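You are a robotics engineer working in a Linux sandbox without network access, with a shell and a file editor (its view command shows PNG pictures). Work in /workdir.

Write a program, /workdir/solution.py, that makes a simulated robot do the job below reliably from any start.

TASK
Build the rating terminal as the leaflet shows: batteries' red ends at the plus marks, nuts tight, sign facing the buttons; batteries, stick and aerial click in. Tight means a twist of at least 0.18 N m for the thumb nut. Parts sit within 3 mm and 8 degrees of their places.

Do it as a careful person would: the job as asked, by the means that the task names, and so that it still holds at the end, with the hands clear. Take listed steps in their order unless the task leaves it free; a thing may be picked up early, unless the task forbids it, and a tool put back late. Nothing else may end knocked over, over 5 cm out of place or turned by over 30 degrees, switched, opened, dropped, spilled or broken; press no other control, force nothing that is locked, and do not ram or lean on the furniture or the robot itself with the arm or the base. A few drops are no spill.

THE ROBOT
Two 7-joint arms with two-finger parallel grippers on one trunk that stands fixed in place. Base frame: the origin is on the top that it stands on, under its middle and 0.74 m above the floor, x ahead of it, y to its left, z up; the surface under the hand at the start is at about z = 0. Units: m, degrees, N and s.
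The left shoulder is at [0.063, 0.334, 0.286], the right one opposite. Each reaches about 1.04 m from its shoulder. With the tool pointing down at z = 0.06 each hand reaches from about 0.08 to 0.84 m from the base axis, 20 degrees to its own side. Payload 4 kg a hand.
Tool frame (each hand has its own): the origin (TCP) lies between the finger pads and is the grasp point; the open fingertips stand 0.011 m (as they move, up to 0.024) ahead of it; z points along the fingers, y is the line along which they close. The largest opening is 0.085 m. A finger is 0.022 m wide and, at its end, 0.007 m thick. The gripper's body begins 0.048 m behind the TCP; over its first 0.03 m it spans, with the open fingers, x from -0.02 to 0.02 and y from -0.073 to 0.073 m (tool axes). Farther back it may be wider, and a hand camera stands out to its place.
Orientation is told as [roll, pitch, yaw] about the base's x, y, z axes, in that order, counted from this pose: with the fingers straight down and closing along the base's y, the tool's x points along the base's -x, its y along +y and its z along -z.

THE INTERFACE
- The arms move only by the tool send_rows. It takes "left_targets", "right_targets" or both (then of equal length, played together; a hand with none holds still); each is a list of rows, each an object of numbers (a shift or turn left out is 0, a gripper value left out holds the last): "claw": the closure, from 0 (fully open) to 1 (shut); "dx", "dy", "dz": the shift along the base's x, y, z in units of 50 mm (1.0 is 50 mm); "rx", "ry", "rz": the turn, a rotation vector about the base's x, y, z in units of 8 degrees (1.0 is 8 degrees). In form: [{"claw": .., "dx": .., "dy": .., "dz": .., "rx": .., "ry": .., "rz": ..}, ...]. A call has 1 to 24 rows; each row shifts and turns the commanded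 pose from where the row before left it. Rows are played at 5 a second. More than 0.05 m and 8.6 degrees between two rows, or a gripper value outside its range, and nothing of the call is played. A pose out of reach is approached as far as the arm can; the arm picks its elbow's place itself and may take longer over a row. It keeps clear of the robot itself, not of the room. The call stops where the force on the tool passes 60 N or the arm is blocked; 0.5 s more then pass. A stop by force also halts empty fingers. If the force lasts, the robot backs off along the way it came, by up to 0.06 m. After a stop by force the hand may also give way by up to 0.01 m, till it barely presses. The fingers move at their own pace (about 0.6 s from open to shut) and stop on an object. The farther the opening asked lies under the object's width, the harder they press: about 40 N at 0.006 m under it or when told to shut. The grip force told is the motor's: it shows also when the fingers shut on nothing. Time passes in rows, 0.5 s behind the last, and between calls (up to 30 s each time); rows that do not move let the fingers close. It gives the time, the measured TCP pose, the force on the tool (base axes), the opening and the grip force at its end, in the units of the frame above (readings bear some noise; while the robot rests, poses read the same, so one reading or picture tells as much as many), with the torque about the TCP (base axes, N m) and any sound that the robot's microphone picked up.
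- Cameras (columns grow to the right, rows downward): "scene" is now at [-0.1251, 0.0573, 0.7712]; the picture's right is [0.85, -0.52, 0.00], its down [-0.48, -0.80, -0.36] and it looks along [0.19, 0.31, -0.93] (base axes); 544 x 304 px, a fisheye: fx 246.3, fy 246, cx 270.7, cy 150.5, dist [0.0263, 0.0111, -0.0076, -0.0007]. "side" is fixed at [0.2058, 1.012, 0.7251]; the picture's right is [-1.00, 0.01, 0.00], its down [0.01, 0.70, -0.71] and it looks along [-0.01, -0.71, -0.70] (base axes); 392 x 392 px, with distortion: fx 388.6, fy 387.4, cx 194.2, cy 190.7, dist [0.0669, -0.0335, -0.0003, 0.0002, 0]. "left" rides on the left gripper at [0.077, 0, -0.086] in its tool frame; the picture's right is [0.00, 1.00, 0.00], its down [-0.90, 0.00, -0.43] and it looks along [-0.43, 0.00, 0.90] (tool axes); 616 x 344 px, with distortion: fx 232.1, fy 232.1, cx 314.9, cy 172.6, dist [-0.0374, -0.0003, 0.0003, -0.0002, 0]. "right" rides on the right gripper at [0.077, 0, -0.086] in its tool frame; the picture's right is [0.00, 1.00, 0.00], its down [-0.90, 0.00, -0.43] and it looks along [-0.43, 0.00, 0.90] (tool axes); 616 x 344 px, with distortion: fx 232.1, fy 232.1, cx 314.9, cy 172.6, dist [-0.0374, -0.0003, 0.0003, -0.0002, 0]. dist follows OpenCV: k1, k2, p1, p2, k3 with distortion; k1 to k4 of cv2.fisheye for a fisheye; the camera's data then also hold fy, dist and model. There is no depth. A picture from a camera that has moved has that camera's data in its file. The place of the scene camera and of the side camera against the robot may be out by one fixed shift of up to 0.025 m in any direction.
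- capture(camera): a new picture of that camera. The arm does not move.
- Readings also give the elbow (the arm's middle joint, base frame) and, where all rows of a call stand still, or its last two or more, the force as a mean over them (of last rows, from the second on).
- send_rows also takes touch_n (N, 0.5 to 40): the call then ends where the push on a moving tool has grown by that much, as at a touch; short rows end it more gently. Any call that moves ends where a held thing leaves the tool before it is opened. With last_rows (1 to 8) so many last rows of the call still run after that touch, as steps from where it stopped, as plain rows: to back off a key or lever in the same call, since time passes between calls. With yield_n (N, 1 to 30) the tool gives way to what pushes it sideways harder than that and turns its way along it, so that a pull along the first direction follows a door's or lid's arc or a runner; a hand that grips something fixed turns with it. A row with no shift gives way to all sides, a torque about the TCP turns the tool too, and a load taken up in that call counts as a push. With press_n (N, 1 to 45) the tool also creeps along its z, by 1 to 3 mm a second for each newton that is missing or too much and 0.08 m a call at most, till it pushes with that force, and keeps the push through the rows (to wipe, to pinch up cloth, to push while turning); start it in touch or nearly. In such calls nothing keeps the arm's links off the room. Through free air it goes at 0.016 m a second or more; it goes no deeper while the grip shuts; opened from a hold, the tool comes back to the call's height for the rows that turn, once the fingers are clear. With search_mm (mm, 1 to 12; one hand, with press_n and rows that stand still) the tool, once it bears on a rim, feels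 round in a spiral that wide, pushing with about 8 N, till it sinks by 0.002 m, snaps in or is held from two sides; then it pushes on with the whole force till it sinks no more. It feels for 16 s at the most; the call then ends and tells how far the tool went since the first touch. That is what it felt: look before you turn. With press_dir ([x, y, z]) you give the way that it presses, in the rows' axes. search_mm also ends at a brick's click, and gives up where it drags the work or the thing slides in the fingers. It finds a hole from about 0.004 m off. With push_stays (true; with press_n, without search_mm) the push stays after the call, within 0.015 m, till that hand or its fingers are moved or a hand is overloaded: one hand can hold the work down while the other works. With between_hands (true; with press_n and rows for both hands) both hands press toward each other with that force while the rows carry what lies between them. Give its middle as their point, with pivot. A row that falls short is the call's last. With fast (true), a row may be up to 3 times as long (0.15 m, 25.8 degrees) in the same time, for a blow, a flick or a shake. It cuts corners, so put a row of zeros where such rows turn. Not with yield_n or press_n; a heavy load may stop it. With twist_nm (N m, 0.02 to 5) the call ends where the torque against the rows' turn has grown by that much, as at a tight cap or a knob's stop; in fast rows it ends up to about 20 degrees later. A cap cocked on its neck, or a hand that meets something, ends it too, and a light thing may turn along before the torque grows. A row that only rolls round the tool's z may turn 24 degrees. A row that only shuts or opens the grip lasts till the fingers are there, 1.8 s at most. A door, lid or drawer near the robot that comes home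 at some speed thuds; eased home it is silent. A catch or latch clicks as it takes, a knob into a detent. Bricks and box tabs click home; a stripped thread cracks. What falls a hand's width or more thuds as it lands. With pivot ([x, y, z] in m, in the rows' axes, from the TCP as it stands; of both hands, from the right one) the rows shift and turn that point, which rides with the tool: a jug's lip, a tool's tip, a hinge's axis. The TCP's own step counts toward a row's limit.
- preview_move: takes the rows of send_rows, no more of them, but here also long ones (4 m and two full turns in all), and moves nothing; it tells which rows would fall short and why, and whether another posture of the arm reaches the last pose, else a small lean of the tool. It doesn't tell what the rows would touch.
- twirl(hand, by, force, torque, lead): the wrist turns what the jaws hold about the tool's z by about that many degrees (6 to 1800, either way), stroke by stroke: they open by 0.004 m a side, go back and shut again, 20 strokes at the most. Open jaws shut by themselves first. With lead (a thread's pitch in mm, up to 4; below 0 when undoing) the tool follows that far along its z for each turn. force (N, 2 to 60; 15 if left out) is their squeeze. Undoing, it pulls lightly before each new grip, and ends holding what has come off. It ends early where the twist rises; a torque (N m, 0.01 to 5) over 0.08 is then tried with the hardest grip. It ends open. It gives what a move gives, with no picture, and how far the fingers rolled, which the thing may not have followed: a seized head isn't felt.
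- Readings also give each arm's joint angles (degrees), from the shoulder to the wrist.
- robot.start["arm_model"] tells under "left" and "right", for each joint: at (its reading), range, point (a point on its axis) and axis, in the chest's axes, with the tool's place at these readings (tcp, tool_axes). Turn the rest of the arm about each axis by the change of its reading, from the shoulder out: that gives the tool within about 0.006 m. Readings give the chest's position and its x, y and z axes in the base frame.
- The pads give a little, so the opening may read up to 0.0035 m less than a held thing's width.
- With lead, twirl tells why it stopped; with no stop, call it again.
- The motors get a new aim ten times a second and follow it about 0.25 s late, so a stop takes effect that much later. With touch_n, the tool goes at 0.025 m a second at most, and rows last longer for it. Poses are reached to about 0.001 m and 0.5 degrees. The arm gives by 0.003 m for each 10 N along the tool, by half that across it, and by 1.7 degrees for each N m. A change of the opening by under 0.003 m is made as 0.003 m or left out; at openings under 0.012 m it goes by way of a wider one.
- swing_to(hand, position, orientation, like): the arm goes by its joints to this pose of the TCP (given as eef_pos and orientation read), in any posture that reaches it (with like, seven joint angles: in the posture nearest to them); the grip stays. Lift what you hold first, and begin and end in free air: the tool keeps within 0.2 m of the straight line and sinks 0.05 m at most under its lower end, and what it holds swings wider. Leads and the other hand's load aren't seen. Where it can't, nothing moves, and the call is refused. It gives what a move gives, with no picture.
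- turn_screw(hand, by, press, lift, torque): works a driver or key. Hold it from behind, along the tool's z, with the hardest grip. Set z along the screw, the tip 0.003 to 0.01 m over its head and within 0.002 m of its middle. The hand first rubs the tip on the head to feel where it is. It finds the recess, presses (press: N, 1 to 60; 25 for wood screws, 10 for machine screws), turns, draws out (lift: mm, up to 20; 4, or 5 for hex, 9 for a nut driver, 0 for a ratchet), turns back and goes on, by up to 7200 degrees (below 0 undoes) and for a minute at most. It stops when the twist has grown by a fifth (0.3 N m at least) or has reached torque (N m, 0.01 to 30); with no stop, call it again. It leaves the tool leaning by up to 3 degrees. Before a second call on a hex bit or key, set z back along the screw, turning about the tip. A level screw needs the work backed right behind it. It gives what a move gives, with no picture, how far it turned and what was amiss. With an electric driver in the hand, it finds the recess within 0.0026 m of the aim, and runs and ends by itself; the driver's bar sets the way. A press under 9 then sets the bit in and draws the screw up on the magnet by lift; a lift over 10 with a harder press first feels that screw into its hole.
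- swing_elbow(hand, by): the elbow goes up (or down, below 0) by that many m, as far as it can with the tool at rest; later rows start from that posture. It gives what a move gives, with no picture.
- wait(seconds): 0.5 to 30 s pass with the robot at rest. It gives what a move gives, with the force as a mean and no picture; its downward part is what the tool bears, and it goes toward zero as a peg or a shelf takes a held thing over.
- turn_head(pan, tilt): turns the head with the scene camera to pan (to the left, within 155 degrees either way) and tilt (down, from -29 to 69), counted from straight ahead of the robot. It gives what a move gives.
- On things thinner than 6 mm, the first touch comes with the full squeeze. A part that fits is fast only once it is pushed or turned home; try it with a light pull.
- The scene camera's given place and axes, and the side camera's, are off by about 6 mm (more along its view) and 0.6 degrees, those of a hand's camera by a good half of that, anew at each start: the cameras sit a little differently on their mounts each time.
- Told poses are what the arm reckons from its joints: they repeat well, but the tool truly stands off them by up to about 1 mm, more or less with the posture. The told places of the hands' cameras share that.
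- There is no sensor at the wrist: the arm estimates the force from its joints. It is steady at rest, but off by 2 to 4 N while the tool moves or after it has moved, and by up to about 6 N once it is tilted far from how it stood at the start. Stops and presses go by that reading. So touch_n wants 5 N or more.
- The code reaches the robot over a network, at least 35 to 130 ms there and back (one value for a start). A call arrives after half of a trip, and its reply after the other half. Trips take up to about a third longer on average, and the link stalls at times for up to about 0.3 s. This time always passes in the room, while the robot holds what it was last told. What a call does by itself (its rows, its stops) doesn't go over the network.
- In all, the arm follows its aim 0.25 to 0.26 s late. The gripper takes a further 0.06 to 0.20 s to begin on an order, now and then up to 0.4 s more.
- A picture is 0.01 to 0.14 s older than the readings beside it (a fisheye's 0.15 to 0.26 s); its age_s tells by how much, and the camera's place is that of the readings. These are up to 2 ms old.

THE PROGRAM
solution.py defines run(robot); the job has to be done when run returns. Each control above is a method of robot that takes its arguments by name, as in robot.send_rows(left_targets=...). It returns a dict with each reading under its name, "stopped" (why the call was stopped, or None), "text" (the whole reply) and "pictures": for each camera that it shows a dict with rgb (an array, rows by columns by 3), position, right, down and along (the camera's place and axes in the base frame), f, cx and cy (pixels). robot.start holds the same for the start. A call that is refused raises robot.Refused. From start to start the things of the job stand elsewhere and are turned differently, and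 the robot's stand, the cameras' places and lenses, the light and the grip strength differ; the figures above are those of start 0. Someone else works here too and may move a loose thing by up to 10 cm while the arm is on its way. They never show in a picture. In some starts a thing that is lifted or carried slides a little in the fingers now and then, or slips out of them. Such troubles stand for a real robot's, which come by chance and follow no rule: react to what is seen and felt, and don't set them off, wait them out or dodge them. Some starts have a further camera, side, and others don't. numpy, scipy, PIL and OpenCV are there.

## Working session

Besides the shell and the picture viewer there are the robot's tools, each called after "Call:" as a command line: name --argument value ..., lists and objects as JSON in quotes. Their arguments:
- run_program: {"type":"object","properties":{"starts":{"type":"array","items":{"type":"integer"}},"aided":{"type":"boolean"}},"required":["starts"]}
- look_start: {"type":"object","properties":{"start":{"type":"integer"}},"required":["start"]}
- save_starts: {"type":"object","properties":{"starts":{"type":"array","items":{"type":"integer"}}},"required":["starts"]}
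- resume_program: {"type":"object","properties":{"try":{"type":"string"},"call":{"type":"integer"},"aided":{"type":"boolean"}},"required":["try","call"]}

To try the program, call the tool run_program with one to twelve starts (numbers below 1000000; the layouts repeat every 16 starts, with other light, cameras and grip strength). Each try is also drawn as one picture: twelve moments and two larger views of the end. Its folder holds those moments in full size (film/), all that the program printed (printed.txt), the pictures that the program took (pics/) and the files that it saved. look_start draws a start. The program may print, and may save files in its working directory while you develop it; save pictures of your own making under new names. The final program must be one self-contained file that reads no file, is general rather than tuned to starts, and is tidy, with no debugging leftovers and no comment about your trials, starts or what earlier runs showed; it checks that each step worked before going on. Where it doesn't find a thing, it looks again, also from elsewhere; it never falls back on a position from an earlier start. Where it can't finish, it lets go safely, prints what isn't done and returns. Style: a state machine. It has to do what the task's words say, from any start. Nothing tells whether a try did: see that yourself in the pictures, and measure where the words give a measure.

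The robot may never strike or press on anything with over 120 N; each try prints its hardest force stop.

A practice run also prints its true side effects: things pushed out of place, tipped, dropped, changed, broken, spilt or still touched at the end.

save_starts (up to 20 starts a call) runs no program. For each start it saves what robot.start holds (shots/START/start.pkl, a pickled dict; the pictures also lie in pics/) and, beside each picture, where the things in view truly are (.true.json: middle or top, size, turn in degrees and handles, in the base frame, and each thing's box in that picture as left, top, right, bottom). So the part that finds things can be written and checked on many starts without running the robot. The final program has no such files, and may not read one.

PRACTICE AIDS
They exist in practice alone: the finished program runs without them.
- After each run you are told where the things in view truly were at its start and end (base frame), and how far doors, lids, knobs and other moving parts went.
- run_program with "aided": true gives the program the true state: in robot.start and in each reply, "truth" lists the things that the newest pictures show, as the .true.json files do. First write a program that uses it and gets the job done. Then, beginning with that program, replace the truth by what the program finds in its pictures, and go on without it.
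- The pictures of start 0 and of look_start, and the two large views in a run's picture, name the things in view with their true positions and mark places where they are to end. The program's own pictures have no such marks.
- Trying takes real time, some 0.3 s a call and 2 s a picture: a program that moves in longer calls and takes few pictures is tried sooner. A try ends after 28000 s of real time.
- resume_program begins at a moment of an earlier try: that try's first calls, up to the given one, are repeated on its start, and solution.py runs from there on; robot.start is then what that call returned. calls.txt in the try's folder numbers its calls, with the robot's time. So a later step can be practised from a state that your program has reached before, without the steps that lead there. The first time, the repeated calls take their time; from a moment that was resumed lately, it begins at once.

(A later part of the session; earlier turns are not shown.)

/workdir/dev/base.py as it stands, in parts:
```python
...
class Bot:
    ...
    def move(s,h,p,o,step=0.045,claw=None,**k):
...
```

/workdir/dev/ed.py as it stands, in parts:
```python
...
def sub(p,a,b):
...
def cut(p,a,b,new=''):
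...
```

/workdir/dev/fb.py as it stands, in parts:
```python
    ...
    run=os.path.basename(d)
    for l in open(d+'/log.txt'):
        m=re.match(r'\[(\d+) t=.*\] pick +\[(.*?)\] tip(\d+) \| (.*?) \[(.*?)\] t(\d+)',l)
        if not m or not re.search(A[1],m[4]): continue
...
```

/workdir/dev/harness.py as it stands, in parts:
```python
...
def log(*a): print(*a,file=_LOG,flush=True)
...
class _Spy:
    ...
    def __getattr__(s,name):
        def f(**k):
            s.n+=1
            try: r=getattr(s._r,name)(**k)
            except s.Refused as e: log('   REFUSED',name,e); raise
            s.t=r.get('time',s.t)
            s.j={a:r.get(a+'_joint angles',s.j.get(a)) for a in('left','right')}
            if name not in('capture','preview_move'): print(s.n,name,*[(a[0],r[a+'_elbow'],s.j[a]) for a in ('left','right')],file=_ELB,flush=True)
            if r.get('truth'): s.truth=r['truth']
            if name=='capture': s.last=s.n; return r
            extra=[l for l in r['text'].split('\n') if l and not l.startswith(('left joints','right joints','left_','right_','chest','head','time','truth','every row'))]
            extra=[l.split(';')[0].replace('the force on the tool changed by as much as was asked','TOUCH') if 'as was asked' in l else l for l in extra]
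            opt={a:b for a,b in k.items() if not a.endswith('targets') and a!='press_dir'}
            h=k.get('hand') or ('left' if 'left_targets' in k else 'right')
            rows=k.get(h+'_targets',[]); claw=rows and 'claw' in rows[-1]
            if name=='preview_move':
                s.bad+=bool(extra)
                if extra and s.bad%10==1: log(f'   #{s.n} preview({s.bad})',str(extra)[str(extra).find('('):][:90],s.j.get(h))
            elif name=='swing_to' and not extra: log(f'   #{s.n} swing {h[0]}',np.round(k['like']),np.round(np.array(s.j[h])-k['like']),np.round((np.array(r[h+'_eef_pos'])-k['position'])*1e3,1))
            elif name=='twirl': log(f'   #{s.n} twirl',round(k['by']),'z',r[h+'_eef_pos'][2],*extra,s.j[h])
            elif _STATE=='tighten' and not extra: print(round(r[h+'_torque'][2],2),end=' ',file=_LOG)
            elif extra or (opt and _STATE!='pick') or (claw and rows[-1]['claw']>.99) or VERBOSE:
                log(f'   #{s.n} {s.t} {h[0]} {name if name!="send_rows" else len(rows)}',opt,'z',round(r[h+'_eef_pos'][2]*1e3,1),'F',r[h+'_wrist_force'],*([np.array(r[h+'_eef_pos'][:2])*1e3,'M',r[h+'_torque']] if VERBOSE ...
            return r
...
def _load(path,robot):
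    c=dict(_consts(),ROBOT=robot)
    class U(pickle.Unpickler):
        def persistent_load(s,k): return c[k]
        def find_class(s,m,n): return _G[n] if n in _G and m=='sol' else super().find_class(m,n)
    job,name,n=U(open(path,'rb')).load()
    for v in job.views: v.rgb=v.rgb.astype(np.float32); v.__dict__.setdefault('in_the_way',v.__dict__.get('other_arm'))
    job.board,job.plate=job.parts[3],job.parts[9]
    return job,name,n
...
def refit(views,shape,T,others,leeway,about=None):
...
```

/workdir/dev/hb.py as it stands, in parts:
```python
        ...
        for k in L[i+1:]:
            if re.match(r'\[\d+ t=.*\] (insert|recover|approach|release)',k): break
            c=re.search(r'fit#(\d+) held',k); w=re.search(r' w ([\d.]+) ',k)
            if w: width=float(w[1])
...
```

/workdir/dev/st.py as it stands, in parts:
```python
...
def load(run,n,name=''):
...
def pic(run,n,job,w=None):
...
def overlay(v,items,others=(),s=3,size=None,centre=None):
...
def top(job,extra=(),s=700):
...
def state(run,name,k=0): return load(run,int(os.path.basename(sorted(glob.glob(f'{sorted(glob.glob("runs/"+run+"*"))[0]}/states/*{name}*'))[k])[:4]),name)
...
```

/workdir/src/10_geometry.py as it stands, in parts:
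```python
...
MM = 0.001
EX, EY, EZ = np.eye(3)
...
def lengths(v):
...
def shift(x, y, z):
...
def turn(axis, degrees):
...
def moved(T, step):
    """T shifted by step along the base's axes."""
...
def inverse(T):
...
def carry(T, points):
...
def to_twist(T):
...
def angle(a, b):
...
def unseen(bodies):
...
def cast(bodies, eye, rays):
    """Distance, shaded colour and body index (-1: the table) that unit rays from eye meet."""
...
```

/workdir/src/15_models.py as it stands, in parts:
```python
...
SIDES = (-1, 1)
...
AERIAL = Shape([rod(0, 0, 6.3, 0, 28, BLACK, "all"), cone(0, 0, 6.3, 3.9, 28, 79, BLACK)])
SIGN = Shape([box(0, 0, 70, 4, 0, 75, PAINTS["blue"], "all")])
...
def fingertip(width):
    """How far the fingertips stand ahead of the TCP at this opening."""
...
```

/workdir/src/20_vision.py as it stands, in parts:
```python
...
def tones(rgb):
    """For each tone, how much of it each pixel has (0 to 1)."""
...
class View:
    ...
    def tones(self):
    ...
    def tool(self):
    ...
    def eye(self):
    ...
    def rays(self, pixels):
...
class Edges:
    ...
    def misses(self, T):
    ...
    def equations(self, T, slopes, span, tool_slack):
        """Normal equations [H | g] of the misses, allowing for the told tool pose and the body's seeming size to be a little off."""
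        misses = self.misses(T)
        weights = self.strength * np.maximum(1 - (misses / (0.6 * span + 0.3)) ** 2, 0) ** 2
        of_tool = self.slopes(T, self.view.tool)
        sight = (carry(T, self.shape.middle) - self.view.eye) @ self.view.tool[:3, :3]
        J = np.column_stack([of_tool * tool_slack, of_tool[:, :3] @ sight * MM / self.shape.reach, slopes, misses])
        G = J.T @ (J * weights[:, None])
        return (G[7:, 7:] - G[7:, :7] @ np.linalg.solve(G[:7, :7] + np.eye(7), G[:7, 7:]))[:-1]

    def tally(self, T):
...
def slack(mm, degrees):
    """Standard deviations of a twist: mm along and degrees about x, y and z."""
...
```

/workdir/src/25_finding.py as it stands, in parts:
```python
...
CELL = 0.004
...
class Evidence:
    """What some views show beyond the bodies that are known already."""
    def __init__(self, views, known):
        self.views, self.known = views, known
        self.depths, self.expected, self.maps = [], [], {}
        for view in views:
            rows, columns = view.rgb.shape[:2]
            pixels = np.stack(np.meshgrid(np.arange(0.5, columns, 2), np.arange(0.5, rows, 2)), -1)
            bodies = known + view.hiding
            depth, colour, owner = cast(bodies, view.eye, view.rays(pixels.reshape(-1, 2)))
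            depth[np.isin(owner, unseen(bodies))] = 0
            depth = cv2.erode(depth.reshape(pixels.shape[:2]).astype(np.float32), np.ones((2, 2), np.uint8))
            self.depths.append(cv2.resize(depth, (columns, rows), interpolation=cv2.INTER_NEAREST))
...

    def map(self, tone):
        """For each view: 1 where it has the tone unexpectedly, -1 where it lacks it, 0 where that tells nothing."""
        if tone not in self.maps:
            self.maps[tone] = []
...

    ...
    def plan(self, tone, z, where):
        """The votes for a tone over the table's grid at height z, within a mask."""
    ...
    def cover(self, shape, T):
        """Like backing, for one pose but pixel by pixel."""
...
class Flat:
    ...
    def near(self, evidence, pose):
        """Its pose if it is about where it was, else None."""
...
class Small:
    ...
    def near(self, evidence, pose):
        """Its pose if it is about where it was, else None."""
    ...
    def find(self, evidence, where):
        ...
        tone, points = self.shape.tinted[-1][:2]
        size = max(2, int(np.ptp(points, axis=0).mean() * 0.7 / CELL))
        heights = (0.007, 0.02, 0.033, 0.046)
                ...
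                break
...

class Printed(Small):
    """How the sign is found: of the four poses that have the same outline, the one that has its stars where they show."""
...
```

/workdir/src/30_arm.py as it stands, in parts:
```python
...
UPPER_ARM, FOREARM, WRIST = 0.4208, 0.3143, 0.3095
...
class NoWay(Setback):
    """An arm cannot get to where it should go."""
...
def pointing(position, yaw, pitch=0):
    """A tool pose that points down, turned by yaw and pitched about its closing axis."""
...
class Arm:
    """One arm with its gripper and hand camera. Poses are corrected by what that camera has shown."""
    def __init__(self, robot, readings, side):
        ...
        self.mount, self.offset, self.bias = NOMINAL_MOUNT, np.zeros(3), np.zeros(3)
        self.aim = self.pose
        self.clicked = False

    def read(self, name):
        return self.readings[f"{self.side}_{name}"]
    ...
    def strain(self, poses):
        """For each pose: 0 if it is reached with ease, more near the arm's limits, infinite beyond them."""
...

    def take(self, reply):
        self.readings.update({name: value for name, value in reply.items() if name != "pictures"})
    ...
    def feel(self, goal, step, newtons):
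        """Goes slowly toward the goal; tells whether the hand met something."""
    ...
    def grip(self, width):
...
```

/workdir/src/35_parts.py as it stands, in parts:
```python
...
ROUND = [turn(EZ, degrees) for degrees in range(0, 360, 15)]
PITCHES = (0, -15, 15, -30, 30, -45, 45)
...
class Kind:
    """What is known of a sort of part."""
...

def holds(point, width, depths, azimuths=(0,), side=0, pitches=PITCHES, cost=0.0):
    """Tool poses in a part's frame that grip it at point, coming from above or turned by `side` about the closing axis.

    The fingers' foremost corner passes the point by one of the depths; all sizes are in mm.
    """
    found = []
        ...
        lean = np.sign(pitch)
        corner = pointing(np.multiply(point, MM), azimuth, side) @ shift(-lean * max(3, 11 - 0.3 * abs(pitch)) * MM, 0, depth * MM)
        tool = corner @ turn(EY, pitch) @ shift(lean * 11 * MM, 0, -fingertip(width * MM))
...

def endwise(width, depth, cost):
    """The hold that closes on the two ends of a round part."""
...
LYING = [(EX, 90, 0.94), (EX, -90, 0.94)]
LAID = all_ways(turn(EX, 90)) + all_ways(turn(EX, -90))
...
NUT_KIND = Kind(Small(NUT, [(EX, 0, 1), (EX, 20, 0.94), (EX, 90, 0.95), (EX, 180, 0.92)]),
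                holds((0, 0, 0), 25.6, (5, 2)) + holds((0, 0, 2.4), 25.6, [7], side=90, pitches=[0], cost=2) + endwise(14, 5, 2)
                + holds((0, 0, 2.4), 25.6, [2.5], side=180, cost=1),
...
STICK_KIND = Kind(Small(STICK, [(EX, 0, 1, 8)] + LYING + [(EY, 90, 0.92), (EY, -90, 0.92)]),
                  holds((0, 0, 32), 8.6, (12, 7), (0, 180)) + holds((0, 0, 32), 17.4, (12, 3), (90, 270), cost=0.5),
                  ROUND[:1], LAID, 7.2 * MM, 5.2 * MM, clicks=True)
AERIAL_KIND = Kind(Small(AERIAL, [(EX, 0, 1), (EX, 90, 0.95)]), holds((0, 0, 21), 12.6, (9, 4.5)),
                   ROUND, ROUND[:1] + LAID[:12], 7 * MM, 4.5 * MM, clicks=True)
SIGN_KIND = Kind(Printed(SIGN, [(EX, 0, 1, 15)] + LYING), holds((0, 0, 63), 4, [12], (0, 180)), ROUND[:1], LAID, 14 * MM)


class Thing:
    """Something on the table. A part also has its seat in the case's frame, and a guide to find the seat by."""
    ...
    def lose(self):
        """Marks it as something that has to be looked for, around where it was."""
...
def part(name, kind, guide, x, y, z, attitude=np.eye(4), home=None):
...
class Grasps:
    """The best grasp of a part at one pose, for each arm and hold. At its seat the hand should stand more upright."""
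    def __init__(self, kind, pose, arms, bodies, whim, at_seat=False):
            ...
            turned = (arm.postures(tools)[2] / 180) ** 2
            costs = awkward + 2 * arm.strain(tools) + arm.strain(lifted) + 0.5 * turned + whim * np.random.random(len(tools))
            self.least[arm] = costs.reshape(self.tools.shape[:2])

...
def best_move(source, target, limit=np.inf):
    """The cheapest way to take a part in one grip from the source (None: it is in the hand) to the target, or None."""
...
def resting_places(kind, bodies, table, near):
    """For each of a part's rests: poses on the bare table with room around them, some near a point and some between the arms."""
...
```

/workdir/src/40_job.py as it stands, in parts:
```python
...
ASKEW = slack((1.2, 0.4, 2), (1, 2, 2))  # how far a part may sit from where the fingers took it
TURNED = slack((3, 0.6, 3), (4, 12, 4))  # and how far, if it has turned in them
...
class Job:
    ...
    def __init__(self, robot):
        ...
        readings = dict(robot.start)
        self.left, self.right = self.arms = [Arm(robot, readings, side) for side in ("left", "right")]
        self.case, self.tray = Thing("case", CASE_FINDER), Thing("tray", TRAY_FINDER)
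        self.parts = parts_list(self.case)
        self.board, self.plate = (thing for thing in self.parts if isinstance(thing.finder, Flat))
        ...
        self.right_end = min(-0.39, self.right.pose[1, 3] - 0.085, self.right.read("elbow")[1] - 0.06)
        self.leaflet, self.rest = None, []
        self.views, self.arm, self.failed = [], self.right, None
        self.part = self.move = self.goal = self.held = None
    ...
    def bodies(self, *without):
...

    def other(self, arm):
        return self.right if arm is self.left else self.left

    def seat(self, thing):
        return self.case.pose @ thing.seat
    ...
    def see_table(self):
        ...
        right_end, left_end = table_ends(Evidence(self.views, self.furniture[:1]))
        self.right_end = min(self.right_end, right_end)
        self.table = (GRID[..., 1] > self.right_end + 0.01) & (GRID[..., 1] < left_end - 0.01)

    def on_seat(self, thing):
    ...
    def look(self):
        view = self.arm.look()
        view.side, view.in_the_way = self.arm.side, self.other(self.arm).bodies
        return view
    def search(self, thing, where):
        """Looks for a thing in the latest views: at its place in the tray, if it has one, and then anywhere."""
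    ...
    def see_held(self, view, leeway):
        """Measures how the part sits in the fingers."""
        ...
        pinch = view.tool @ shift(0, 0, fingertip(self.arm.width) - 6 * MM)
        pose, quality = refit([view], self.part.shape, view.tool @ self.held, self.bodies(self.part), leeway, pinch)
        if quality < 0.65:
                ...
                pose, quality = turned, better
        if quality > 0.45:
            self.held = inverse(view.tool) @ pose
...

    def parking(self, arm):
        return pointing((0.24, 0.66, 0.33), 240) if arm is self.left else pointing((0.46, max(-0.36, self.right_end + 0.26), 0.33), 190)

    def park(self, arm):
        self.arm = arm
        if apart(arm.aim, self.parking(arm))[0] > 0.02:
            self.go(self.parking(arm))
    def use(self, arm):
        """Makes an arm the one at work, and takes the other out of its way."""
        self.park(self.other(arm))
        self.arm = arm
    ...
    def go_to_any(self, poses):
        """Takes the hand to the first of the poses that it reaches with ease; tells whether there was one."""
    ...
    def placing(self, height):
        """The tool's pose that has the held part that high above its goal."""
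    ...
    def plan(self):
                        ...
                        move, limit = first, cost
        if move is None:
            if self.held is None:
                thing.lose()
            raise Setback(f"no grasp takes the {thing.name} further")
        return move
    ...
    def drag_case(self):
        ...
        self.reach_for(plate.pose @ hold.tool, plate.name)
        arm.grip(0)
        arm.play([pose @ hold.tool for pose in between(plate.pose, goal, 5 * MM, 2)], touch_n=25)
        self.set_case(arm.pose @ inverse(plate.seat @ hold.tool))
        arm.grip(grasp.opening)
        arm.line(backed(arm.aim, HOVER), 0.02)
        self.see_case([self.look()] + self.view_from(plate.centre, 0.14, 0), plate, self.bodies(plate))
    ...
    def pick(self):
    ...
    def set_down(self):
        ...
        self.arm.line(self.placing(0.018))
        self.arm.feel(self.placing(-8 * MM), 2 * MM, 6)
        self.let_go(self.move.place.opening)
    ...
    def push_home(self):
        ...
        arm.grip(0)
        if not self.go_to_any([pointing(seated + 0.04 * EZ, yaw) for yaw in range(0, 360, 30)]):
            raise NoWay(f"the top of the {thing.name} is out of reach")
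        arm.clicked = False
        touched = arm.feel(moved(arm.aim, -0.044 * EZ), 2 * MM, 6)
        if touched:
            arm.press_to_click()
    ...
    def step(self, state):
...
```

```bash
cd /workdir; cat > /tmp/q.py <<'E'
exec(open('/workdir/dev/st.py').read())
run='031_start10'; job=load(run,229,'pick'); t=job.part; H=inverse(job.move.hold.tool); ims=[]
j2=load(run,239,'recover')
for n in (236,239):
    v=pic(run,n,job,0.0141)
    ims.append(overlay(v,[(t.shape,v.tool@H)],job.bodies(t),s=3,size=150)); ims.append(overlay(v,[(t.shape,v.tool@j2.held)],job.bodies(t),s=3,size=150))
cv2.imwrite('/tmp/a.png',np.hstack(ims))
print(job.right_end, job.parking(job.right)[:3,3])
E
OMP_NUM_THREADS=1 python /tmp/q.py; cat /tmp/fb.txt
```

```text
-0.5839999999999999 [ 0.46 -0.32  0.33]
```

View /tmp/a.png

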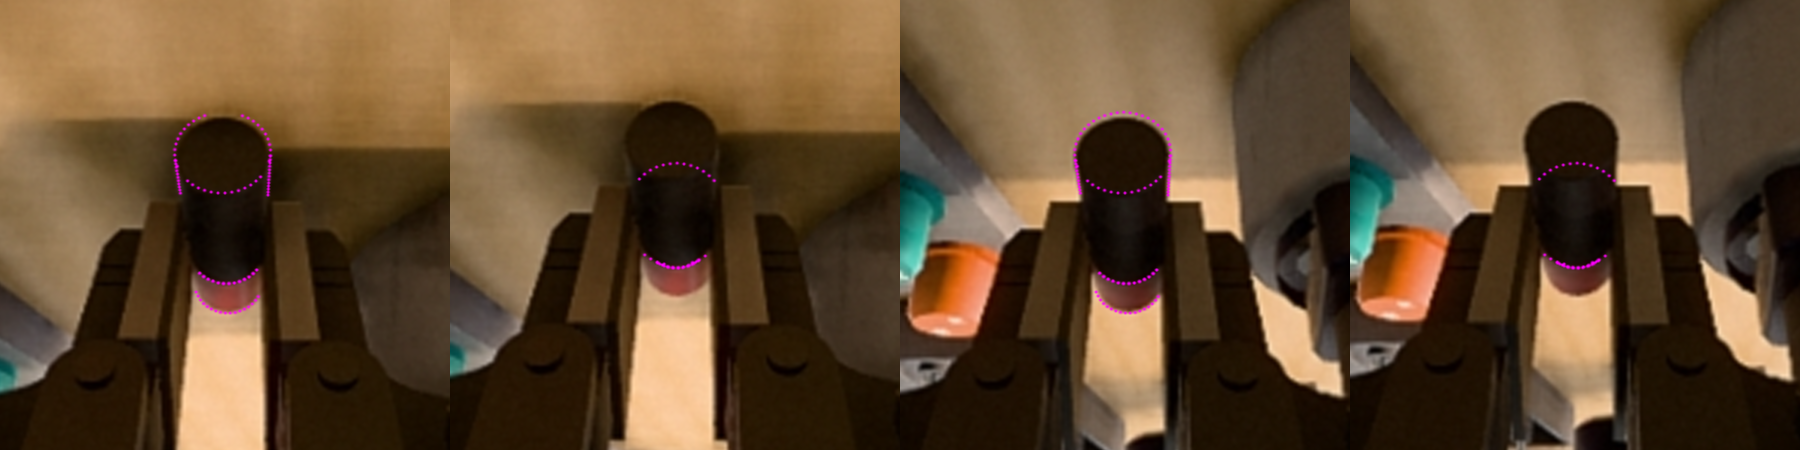

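```bash
cd /workdir; cp -r src /tmp/src_bak5; cat dev/ed.py; cat > /tmp/e.py <<'E'
exec(open('/workdir/dev/ed.py').read())
# edge bias nuisance
sub('20','''        """Normal equations [H | g] of the misses, allowing for the told tool pose and the body's seeming size to be a little off."""
''','''        """Normal equations [H | g] of the misses.

        They allow for the told tool pose and the body's seeming size to be a little off, and for glare eating into dark things.
        """
''')
sub('20','''        J = np.column_stack([of_tool * tool_slack, of_tool[:, :3] @ sight * MM / self.shape.reach, slopes, misses])
        G = J.T @ (J * weights[:, None])
        return (G[7:, 7:] - G[7:, :7] @ np.linalg.solve(G[:7, :7] + np.eye(7), G[:7, 7:]))[:-1]
''','''        glare = 0.4 * np.sign(self.step.sum(1)) * ~self.crease[:, 0]
        J = np.column_stack([of_tool * tool_slack, of_tool[:, :3] @ sight * MM / self.shape.reach, glare, slopes, misses])
        G = J.T @ (J * weights[:, None])
        return (G[8:, 8:] - G[8:, :8] @ np.linalg.solve(G[:8, :8] + np.eye(8), G[:8, 8:]))[:-1]
''')
E
python /tmp/e.py; cat > dev/hc.py <<'E'
# chained held fits (as the program does) : hc.py pattern run-glob...
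import sys,re; A=sys.argv[:]
exec(open('/workdir/dev/st.py').read())
for g in A[2:]:
  for d in sorted(glob.glob('runs/'+g)):
    run=os.path.basename(d); L=open(d+'/log.txt').read().split('\n'); res=[]
    for i,l in enumerate(L):
        m=re.match(r'\[(\d+) t=.*\] pick ',l)
        if not m: continue
        job=load(run,int(m[1]),'pick'); t=job.part
        if not re.search(A[1],t.name): continue
        caps=[]
        for k in L[i+1:]:
            if re.match(r'\[\d+ t=.*\] (insert|recover|approach|release)',k): break
            c=re.search(r'fit#(\d+) held',k); w=re.search(r' w ([\d.]+) ',k)
            if w: width=float(w[1])
            if c and int(c[1]) not in caps: caps.append(int(c[1]))
        if not caps: continue
        H=job.held=inverse(job.move.hold.tool); job.arm=job.move.arm; job.arm.readings[job.arm.side+'_grip_width']=width
        for n in caps:
            v=pic(run,n,job,width); job.see_held(v,ASKEW if n!=caps[0] else slack((2.5, 0.4, 0.5), (1, 1, 2)))
        P=shift(0,0,fingertip(width)-6*MM); e=to_twist(inverse(P)@job.held@inverse(H)@P)
        res.append(f'{t.name[:3]}[{e[0]*1e3:.1f} {e[2]*1e3:.1f} {np.degrees(e[4]):.0f}]')
    if res: print(run[2:].replace('_start','/'),*res,flush=True)
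E
export OMP_NUM_THREADS=1; timeout 500 python dev/hc.py aerial '031_start*' 030_start3 030_start7; cat /tmp/fb.txt
```

```text
import glob
def sub(p,a,b):
    p=glob.glob('/workdir/src/'+p+'*')[0] if '/' not in p else p
    s=open(p).read(); assert s.count(a)>=1,(p,a); open(p,'w').write(s.replace(a,b))
def cut(p,a,b,new=''):
    f=glob.glob('/workdir/src/'+p+'*')[0]; s=open(f).read(); i=s.index(a); j=s.index(b,i); open(f,'w').write(s[:i]+new+s[j:])
1/11 aer[-0.9 0.7 1]
1/14 aer[1.1 -0.6 3]
1/17 aer[-1.1 1.2 0]
1/18 aer[0.4 -0.5 2]
1/29 aer[-0.3 0.4 0]
1/38 aer[-0.7 0.2 -1]
0/3 aer[-0.3 -0.4 0]
0/7 aer[0.6 0.9 1]
```

```bash
cd /workdir; cat > /tmp/e.py <<'E'
exec(open('/workdir/dev/ed.py').read())
cut('40','''        pose, quality = refit([view], self.part.shape, view.tool @ self.held, self.bodies(self.part), leeway, pinch)''','''        if quality > 0.45:''','''        shape, others = self.part.shape, self.bodies(self.part)
        pose, quality = refit([view], shape, view.tool @ self.held, others, leeway, pinch)
        if quality < 0.65:
            turned, better = refit([view], shape, view.tool @ self.held, others, TURNED, pinch)
            evidence = Evidence([view], others)
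            if better > max(quality + 0.15, 0.7) and evidence.cover(shape, turned)[1] >= evidence.cover(shape, pose)[1]:
                pose, quality = turned, better
''')
# parking as an arm's attribute
sub('40','''        self.left, self.right = self.arms = [Arm(robot, readings, side) for side in ("left", "right")]
''','''        self.left, self.right = self.arms = [Arm(robot, readings, side) for side in ("left", "right")]
        self.left.other, self.right.other = self.right, self.left
''')
sub('40','''        self.leaflet, self.rest = None, []
''','''        self.set_parking()
        self.leaflet, self.rest = None, []
''')
cut('40','''    def other(self, arm):''','''    def seat(self, thing):''')
sub('40','''        self.right_end = min(self.right_end, right_end)
''','''        self.right_end = min(self.right_end, right_end)
        self.set_parking()
''')
cut('40','''    def parking(self, arm):''','''    def park(self, arm):''','''    def set_parking(self):
        self.left.parking = pointing((0.24, 0.66, 0.33), 240)
        self.right.parking = pointing((0.46, max(-0.36, self.right_end + 0.26), 0.33), 190)

''')
sub('40','self.parking(arm)','arm.parking')
sub('40','self.other(self.arm)','self.arm.other')
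sub('40','self.other(arm)','arm.other')
sub('30','''        self.aim = self.pose
        self.clicked = False

''','''        self.aim = self.parking = self.pose
        self.other, self.clicked = None, False

''')
sub('30','''    def take(self, reply):''','''    def crowded(self, poses):
        """For each pose: 0 if it is well away from the other hand's parking place, more near it, infinite too near."""
        gaps = np.min([lengths((poses[:, :3, 3] - back * poses[:, :3, 2] - self.other.parking[:3, 3])[:, :2]) for back in (0, WRIST)], 0)
        return np.where(gaps < 0.21, np.inf, (np.maximum(0.3 - gaps, 0) / 0.05) ** 2)

    def take(self, reply):''')
sub('35','''            costs = awkward + 2 * arm.strain(tools) + arm.strain(lifted) + 0.5 * turned + whim * np.random.random(len(tools))
''','''            costs = awkward + 2 * arm.strain(tools) + arm.strain(lifted) + arm.crowded(tools) + 0.5 * turned
            costs += whim * np.random.random(len(tools))
''')
# push_home: fingers shut only above the part
sub('40','''        arm.grip(0)
        if not self.go_to_any([pointing(seated + 0.04 * EZ, yaw) for yaw in range(0, 360, 30)]):
            raise NoWay(f"the top of the {thing.name} is out of reach")
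        arm.clicked = False
''','''        if not self.go_to_any([pointing(seated + 0.04 * EZ, yaw) for yaw in range(0, 360, 30)]):
            raise NoWay(f"the top of the {thing.name} is out of reach")
        arm.grip(0)
        arm.clicked = False
''')
E
python /tmp/e.py; cat > /tmp/q.py <<'E'
exec(open('/workdir/dev/st.py').read())
import glob
for d in sorted(glob.glob('runs/03[01]_start*')):
    job=state(os.path.basename(d),'choose',0); print(os.path.basename(d)[4:],round(job.right_end,2),end='; ')
E
sed -i 's/^    job.board,job.plate=job.parts\[3\],job.parts\[9\]/    job.board,job.plate=job.parts[3],job.parts[9]; job.left.other,job.right.other=job.right,job.left; job.set_parking()/' dev/harness.py; OMP_NUM_THREADS=1 python /tmp/q.py; cat /tmp/fb.txt; ps aux | grep fb.py | wc -l
```

```text
start1 -0.53; start2 -0.65; start3 -0.45; start4 -0.54; start5 -0.59; start6 -0.73; start7 -0.56; start8 -0.64; start10 -0.58; start11 -0.55; start14 -0.64; start17 -0.53; start18 -0.64; start29 -0.54; start38 -0.73; start9 -0.59; 2
```

```bash
cd /workdir; for f in runs/0[12]*_start*/log.txt runs/03*_start*/log.txt; do awk -v f=$(echo $f | cut -d/ -f2) '/\] approach|\] seek/{p=$4" "$5} /left the tool/{printf "%s:%s; ", f, p}' $f; done; echo; cat /tmp/fb.txt; cat > /tmp/e.py <<'E'
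exec(open('/workdir/dev/ed.py').read())
sub('35','''def holds(point, width, depths, azimuths=(0,), side=0, pitches=PITCHES, cost=0.0):
    """Tool poses in a part's frame that grip it at point, coming from above or turned by `side` about the closing axis.

    The fingers' foremost corner passes the point by one of the depths; all sizes are in mm.
    """''','''def holds(point, width, depths, azimuths=(0,), side=0, pitches=PITCHES, cost=0.0, across=3.0):
    """Tool poses in a part's frame that grip it at point, coming from above or turned by `side` about the closing axis.

    The fingers' foremost corner passes the point by one of the depths, and sideways by at least `across`; sizes are in mm.
    """''')
sub('35','max(3, 11 - 0.3 * abs(pitch))','max(across, 11 - 0.3 * abs(pitch))')
sub('35','''def endwise(''','''def crosswise(point, width, depth, azimuths=(0,)):
    """The holds that come square to a part's length, to move it while it lies."""
    return [hold for side in SIDES for hold in holds(point, width, [depth], azimuths, 90 * side, [0], cost=2)]


def endwise(''')
sub('35','''holds((0, 0, 0), 25.6, (5, 2)) + holds((0, 0, 2.4), 25.6, [7], side=90, pitches=[0], cost=2) + endwise(14, 5, 2)''','''holds((0, 0, 0), 25.6, (5, 2)) + crosswise((0, 0, 2.4), 25.6, 7) + endwise(14, 5, 2)''')
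sub('35','''(12, 3), (90, 270), cost=0.5),''','''(12, 3), (90, 270), cost=0.5)
                  + crosswise((0, 0, 25), 8.6, 6, (0, 180)) + crosswise((0, 0, 25), 17.4, 3, (90, 270)),''')
sub('35','''holds((0, 0, 21), 12.6, (9, 4.5)),
''','''holds((0, 0, 21), 12.6, (9, 4.5)) + crosswise((0, 0, 18), 12.6, 5),
''')
sub('35','''SIGN_KIND = Kind(Printed(SIGN, [(EX, 0, 1, 15)] + LYING), holds((0, 0, 63), 4, [12], (0, 180)), ROUND[:1], LAID, 14 * MM)''',
'''SIGN_KIND = Kind(Printed(SIGN, [(EX, 0, 1, 15)] + LYING),
                 holds((0, 0, 63), 4, [12], (0, 180)) + holds((0, 0, 42), 70, [0], (90, 270), pitches=(-45, 45), cost=2, across=1.6)
                 + crosswise((0, 0, 38), 70, 1.6, (90, 270)),
                 ROUND[:1], LAID, 14 * MM)''')
sub('40','''        if move is None:
            if self.held is None:
                thing.lose()
''','''        if move is None and self.held is not None:
            raised = (moved(pose, 0.015 * EZ) for pose in resting_places(kind, bodies + self.rest, self.table, thing.centre))
            move = next(filter(None, (best_move(None, Grasps(kind, pose, arms, bodies, whim)) for pose in raised)), None)
        if move is None:
            if self.held is None:
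                thing.lose()
''')
sub('40','self.arm.feel(self.placing(-8 * MM), 2 * MM, 6)','self.arm.feel(self.placing(-0.02), 2 * MM, 6)')
E
python /tmp/e.py
cat > /tmp/q.py <<'E'
exec(open('/workdir/dev/st.py').read())
import time
def show(job,pose):
    job.part.pose=pose; job.held=None; job.part.tries=0; job.misfits=0; t0=time.time()
    try: m=job.plan(); print(m.arm.side,'seat' if np.allclose(m.goal,job.seat(job.part)) else ('stage',m.goal[:3,3],round(angle(m.goal[:3,2],EZ))),round(m.cost,1),'tilt',round(angle(m.pick.tool[:3,2],-EZ)),round(angle(m.place.tool[:3,2],-EZ)),'w',m.hold.width,round(time.time()-t0,1))
    except Setback as e: print(e,round(time.time()-t0,1))
job=state('031_start14','recover',-1); P=shift(.455,-.105,0); show(job,P); a=top(job,[(AERIAL,P)])
job=state('031_start17','recover',-1)
for yaw in range(0,360,60): P=shift(.403,.129,.0063)@turn(EZ,yaw)@turn(EX,90)@shift(0,0,-.04); show(job,P)
cv2.imwrite('/tmp/a.png',np.vstack([a[:380],top(job,[(AERIAL,P)])[:380]]))
E
OMP_NUM_THREADS=1 python /tmp/q.py
```

```text
029_start1:battery ; 029_start1:battery ; 030_start1:switch board; 030_start1:switch board; 030_start2:switch board; 030_start2:switch board; 030_start4:thumb nut; 030_start4:thumb nut; 030_start5:face plate; 030_start5:face plate; 030_start7:battery ; 030_start7:battery ; 030_start7:face plate; 030_start7:face plate; 031_start11:thumb nut; 031_start11:thumb nut; 031_start14:aerial ; 031_start9:orange button; 
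right seat 0.0 tilt 0 0 w 0.0126 0.0
left ('stage', array([0.38, 0.18, 0.01]), 90) 2.3 tilt 0 0 w 0.0126 0.7
right ('stage', array([ 0.54, -0.06,  0.01]), 90) 2.2 tilt 0 0 w 0.0126 0.6
left ('stage', array([0.42, 0.26, 0.01]), 90) 26.8 tilt 0 0 w 0.0126 0.9
no grasp takes the aerial further 0.6
right ('stage', array([ 0.47, -0.02,  0.01]), 90) 11.3 tilt 0 0 w 0.0126 0.8
left ('stage', array([0.35, 0.14, 0.01]), 90) 2.3 tilt 0 0 w 0.0126 0.8
```

View /tmp/a.png

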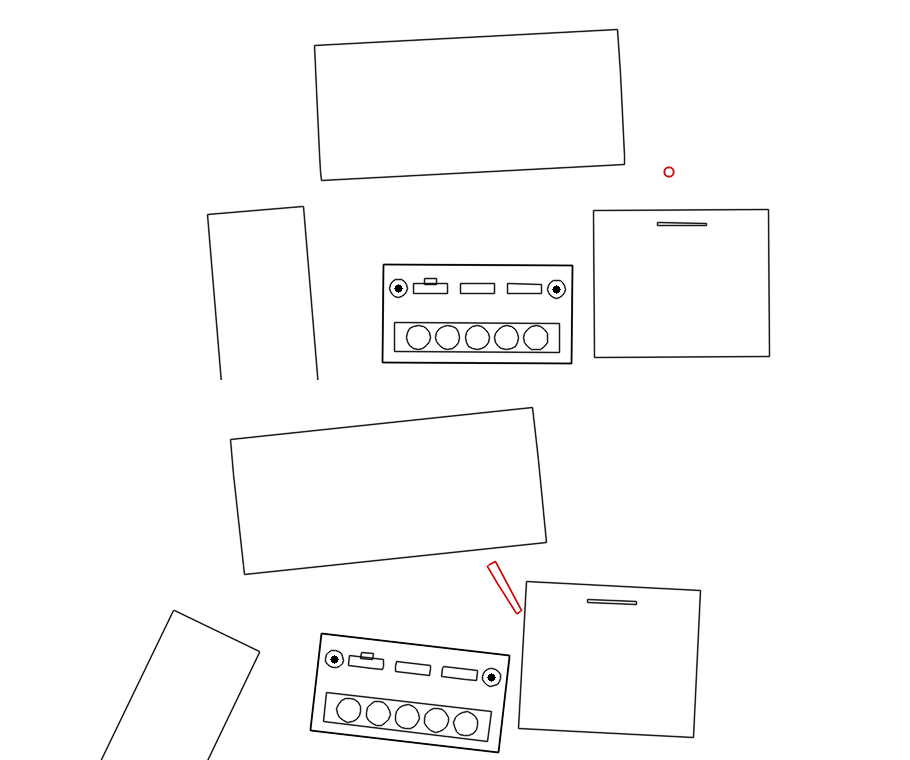

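```bash
cd /workdir; cat /tmp/fb.txt; cat > /tmp/q.py <<'E'
exec(open('/workdir/dev/st.py').read())
job=state('031_start14','recover',2); t=job.part; ims=[]
print([os.path.basename(f) for f in sorted(glob.glob('runs/031_start14/states/*recover*'))][:4])
caps=[int(l.split()[0]) for l in open('runs/031_start14/calls.txt') if 'capture' in l and 573<int(l.split()[0])<=600]; print(caps)
for ns in (caps[:2],caps[2:4],caps[4:6]):
    job.views=[pic('031_start14',n,job,.04) for n in ns]; t.pose=None
    P=job.search(t,job.table); print(ns,None if P is None else (carry(P,t.shape.middle),angle(P[:3,2],EZ)))
    ims.append(np.hstack([overlay(v,[(t.shape,P)] if P is not None else [],job.bodies(t),s=1) for v in job.views]))
cv2.imwrite('/tmp/a.png',np.vstack(ims))
E
OMP_NUM_THREADS=1 python /tmp/q.py
```

```text
030_start2 362 teal button [-0.5 -1.8 -0.5] 1 true 0 0.49
030_start3 260 orange button [ 0.5 -2.1  0.7] 12 true 0 0.83
031_start9 372 orange button [ 2.  -0.  -0.1] 25 true 101 0.57
031_start9 405 orange button [-1.5  4.  -1. ] 26 true 101 0.78
button 82 mean [ 0.37  0.13 -0.18  0.83] sd [1.03 0.98 0.35 0.08] minq 0.49
030_start7 168 battery [-0.1 -4.3 -0. ] 89 true 27 0.49
030_start7 580 thumb nut [2.5 0.3 0.1] 0 true 0 0.53
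031_start38 155 battery [-5.   1.9 -9.8] 90 true 13 0.36
031_start38 220 battery [-1.5  2.2 -8. ] 90 true 26 0.41
battery 58 mean [ 0.53  0.29 -0.8   0.77] sd [1.36 1.15 1.66 0.11] minq 0.36
nut 25 mean [ 0.53  0.05 -0.3   0.89] sd [1.06 0.75 0.47 0.09] minq 0.53
stick 8 mean [ 0.27  0.22 -0.17  0.78] sd [1.19 0.82 0.15 0.09] minq 0.58
aerial 8 mean [ 0.22  0.24 -0.88  0.9 ] sd [1.34 0.81 0.23 0.02] minq 0.87
sign 5 mean [0.73 0.01 0.05 0.73] sd [1.66 1.03 0.17 0.07] minq 0.63
['0544_recover.pkl', '0566_recover.pkl', '0571_recover.pkl', '0593_recover.pkl']
[577, 581, 590, 593, 597, 600]
[577, 581] (array([ 0.4 , -0.13,  0.01]), 90.00209431655122)
[590, 593] (array([0.32, 0.06, 0.01]), 89.92084715408485)
[597, 600] (array([ 0.39, -0.13,  0.02]), 90.04881623752203)
```

View /tmp/a.png

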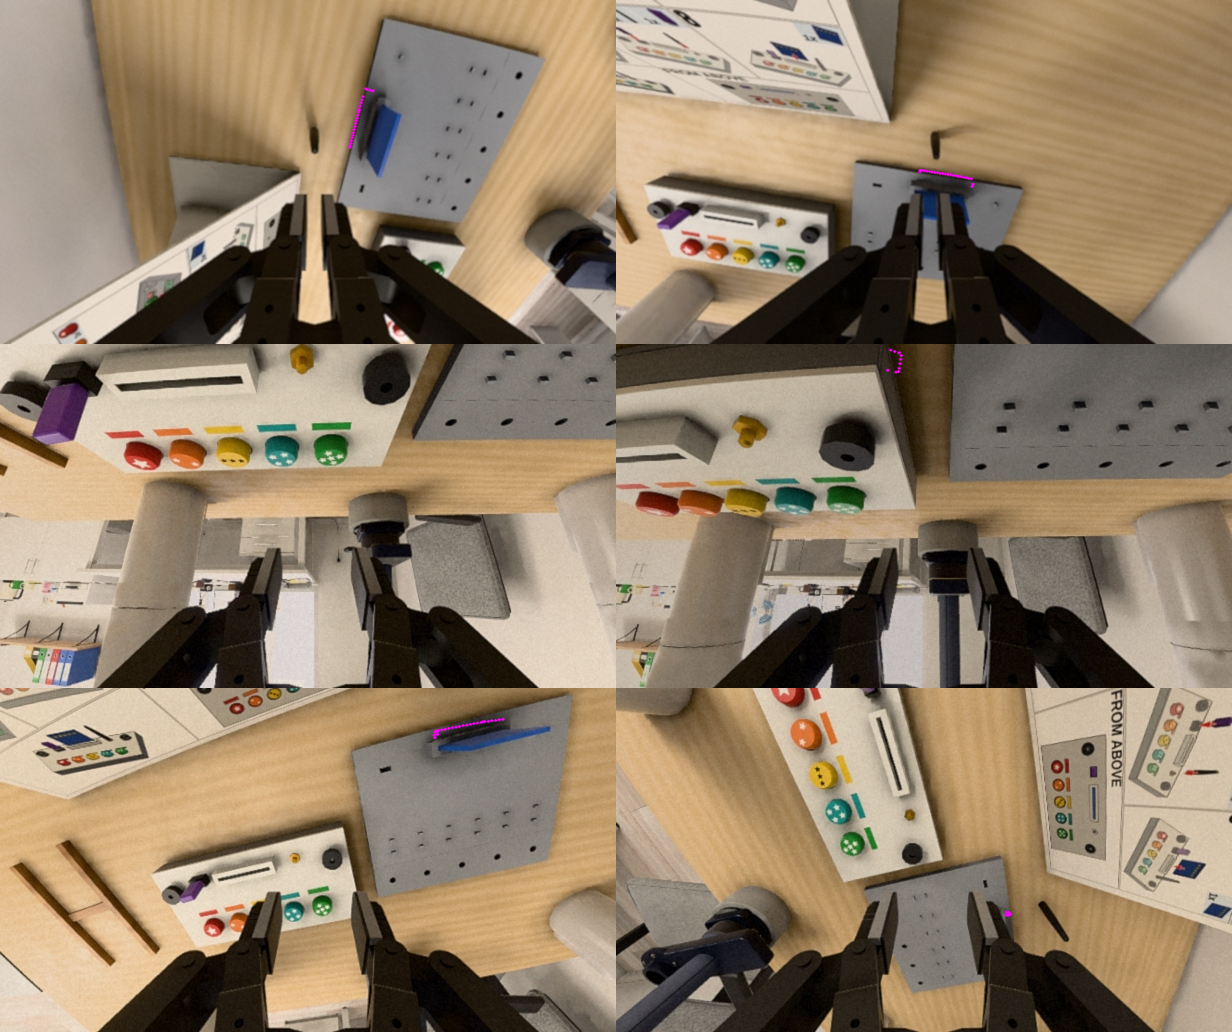

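```bash
cd /workdir; cat > /tmp/e.py <<'E'
exec(open('/workdir/dev/ed.py').read())
cut('25','''            bodies = known + view.hiding
''','''    def map(self, tone):''','''            bodies, rays = known + view.hiding, view.rays(pixels.reshape(-1, 2))
            depth, colour, owner = cast(bodies, view.eye, rays)
            height = np.where(owner < 0, 0, view.eye[2] + np.minimum(depth, 9) * rays[:, 2]).reshape(pixels.shape[:2])
            depth[np.isin(owner, unseen(bodies))] = 0
            depth = cv2.erode(depth.reshape(pixels.shape[:2]).astype(np.float32), np.ones((2, 2), np.uint8))
            self.depths.append(cv2.resize(depth, (columns, rows), interpolation=cv2.INTER_NEAREST))
            self.expected.append(tones(colour.reshape(*pixels.shape[:2], 3).astype(np.float32)))
            self.expected[-1]["black"][np.hypot(*np.gradient(height)) > 0.3 * MM] = 1  # a side may be in deep shade

''')
sub('25','size = max(2, int(np.ptp(points, axis=0).mean() * 0.7 / CELL))','size = int(np.clip(np.median(np.ptp(points, axis=0)) * 0.7 / CELL, 2, 5))')
E
python /tmp/e.py; OMP_NUM_THREADS=1 python /tmp/q.py | tail -3; cat dev/fv.py; cat dev/fb.py
```

```text
[577, 581] (array([ 0.46, -0.1 ,  0.04]), 0.30369960415883857)
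[590, 593] None
[597, 600] (array([ 0.45, -0.1 ,  0.04]), 0.6012743998520221)
# view the finder's result at pick states: fv.py run n run n ...
import sys; A=sys.argv[:]
exec(open('/workdir/dev/st.py').read())
ims=[]
for run,n in zip(A[1::2],A[2::2]):
    job=load(run,int(n),'pick'); t=job.part; job.tray.pose=true_tray(int(run.split('start')[1])); ev=Evidence(job.views,job.bodies(t))
    T,q=t.finder.at(ev,carry(t.pose,t.shape.tinted[-1][1].mean(0)))
    ims.append(np.vstack([overlay(v,[(t.shape,T)],job.bodies(t),s=4,size=76) for v in (job.views*2)[:2]]))
cv2.imwrite('/tmp/a.png',np.hstack(ims))
# finder benchmark on the saved pick states: fb.py name-pattern run-glob...
import sys; A=sys.argv[:]
exec(open('/workdir/dev/st.py').read())
import re
res=collections.defaultdict(list)
for g in A[2:]:
  for d in sorted(glob.glob('runs/'+g)):
    run=os.path.basename(d)
    for l in open(d+'/log.txt'):
        m=re.match(r'\[(\d+) t=.*\] pick +\[(.*?)\] tip(\d+) \| (.*?) \[(.*?)\] t(\d+)',l)
        if not m or not re.search(A[1],m[4]): continue
        c=(np.array(m[2].split(),float)+np.array(m[5].split(),float))*MM
        job=load(run,int(m[1]),'pick'); t=job.part
        if length(c-t.centre)>.03: continue
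        job.tray.pose=true_tray(int(run.split('start')[1])) if run<'031' else job.tray.pose
        if run=='030_start6' and 'nut' in t.name: continue
        ev=Evidence(job.views,job.bodies(t)); rng=np.random.default_rng(int(m[1]))
        if isinstance(t.finder,Small): T,q=t.finder.at(ev,carry(t.pose,t.shape.tinted[-1][1].mean(0))+rng.normal(size=3)*(.002,.002,0))
        else: T,q=t.finder.refine(ev,t.pose)
        if T is None: print(run,m[1],t.name,'NONE'); continue
        e=(carry(T,t.shape.middle)-c)*1e3; tip=angle(T[:3,2],EZ); bad=length(e[:2])>3.3 or abs(e[2])>2.6 or ('battery' not in t.name and abs(tip-int(m[6]))>8)
        res[t.name.split()[-1]].append(np.r_[e,q])
        if bad or q<.55: print(run,m[1],t.name,e.round(1),round(tip),'true',m[6],round(q,2),flush=True)
for k,v in res.items(): v=np.array(v); print(k,len(v),'mean',v.mean(0),'sd',v.std(0),'minq',v[:,3].min().round(2))
```

```bash
cd /workdir; OMP_NUM_THREADS=1 python dev/fv.py 031_start9 372 031_start9 405 031_start38 155 031_start38 220 030_start7 168 030_start3 260; grep -E "^\[(372|405) .*pick" runs/031_start9/log.txt;  grep -E "^\[(155|220) .*pick" runs/031_start38/log.txt
```

```text
[372 t=555.3] pick  [339.75 204.43  31.28] tip97 | two-star button [-2.8  1.6 -1.3] t101 
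[405 t=608.6] pick  [416.74 -52.01  15.  ] tip0 | two-star button [ 1.3 -2.   1. ] t101 
[155 t=268.8] pick  [273.42  -7.39  17.32] tip90 | battery [ 6.6 -1.6  6.7] t13 
[220 t=417.0] pick  [274.25  -3.75  16.83] tip90 | battery [ 3.7 -1.2  5.2] t26 
```

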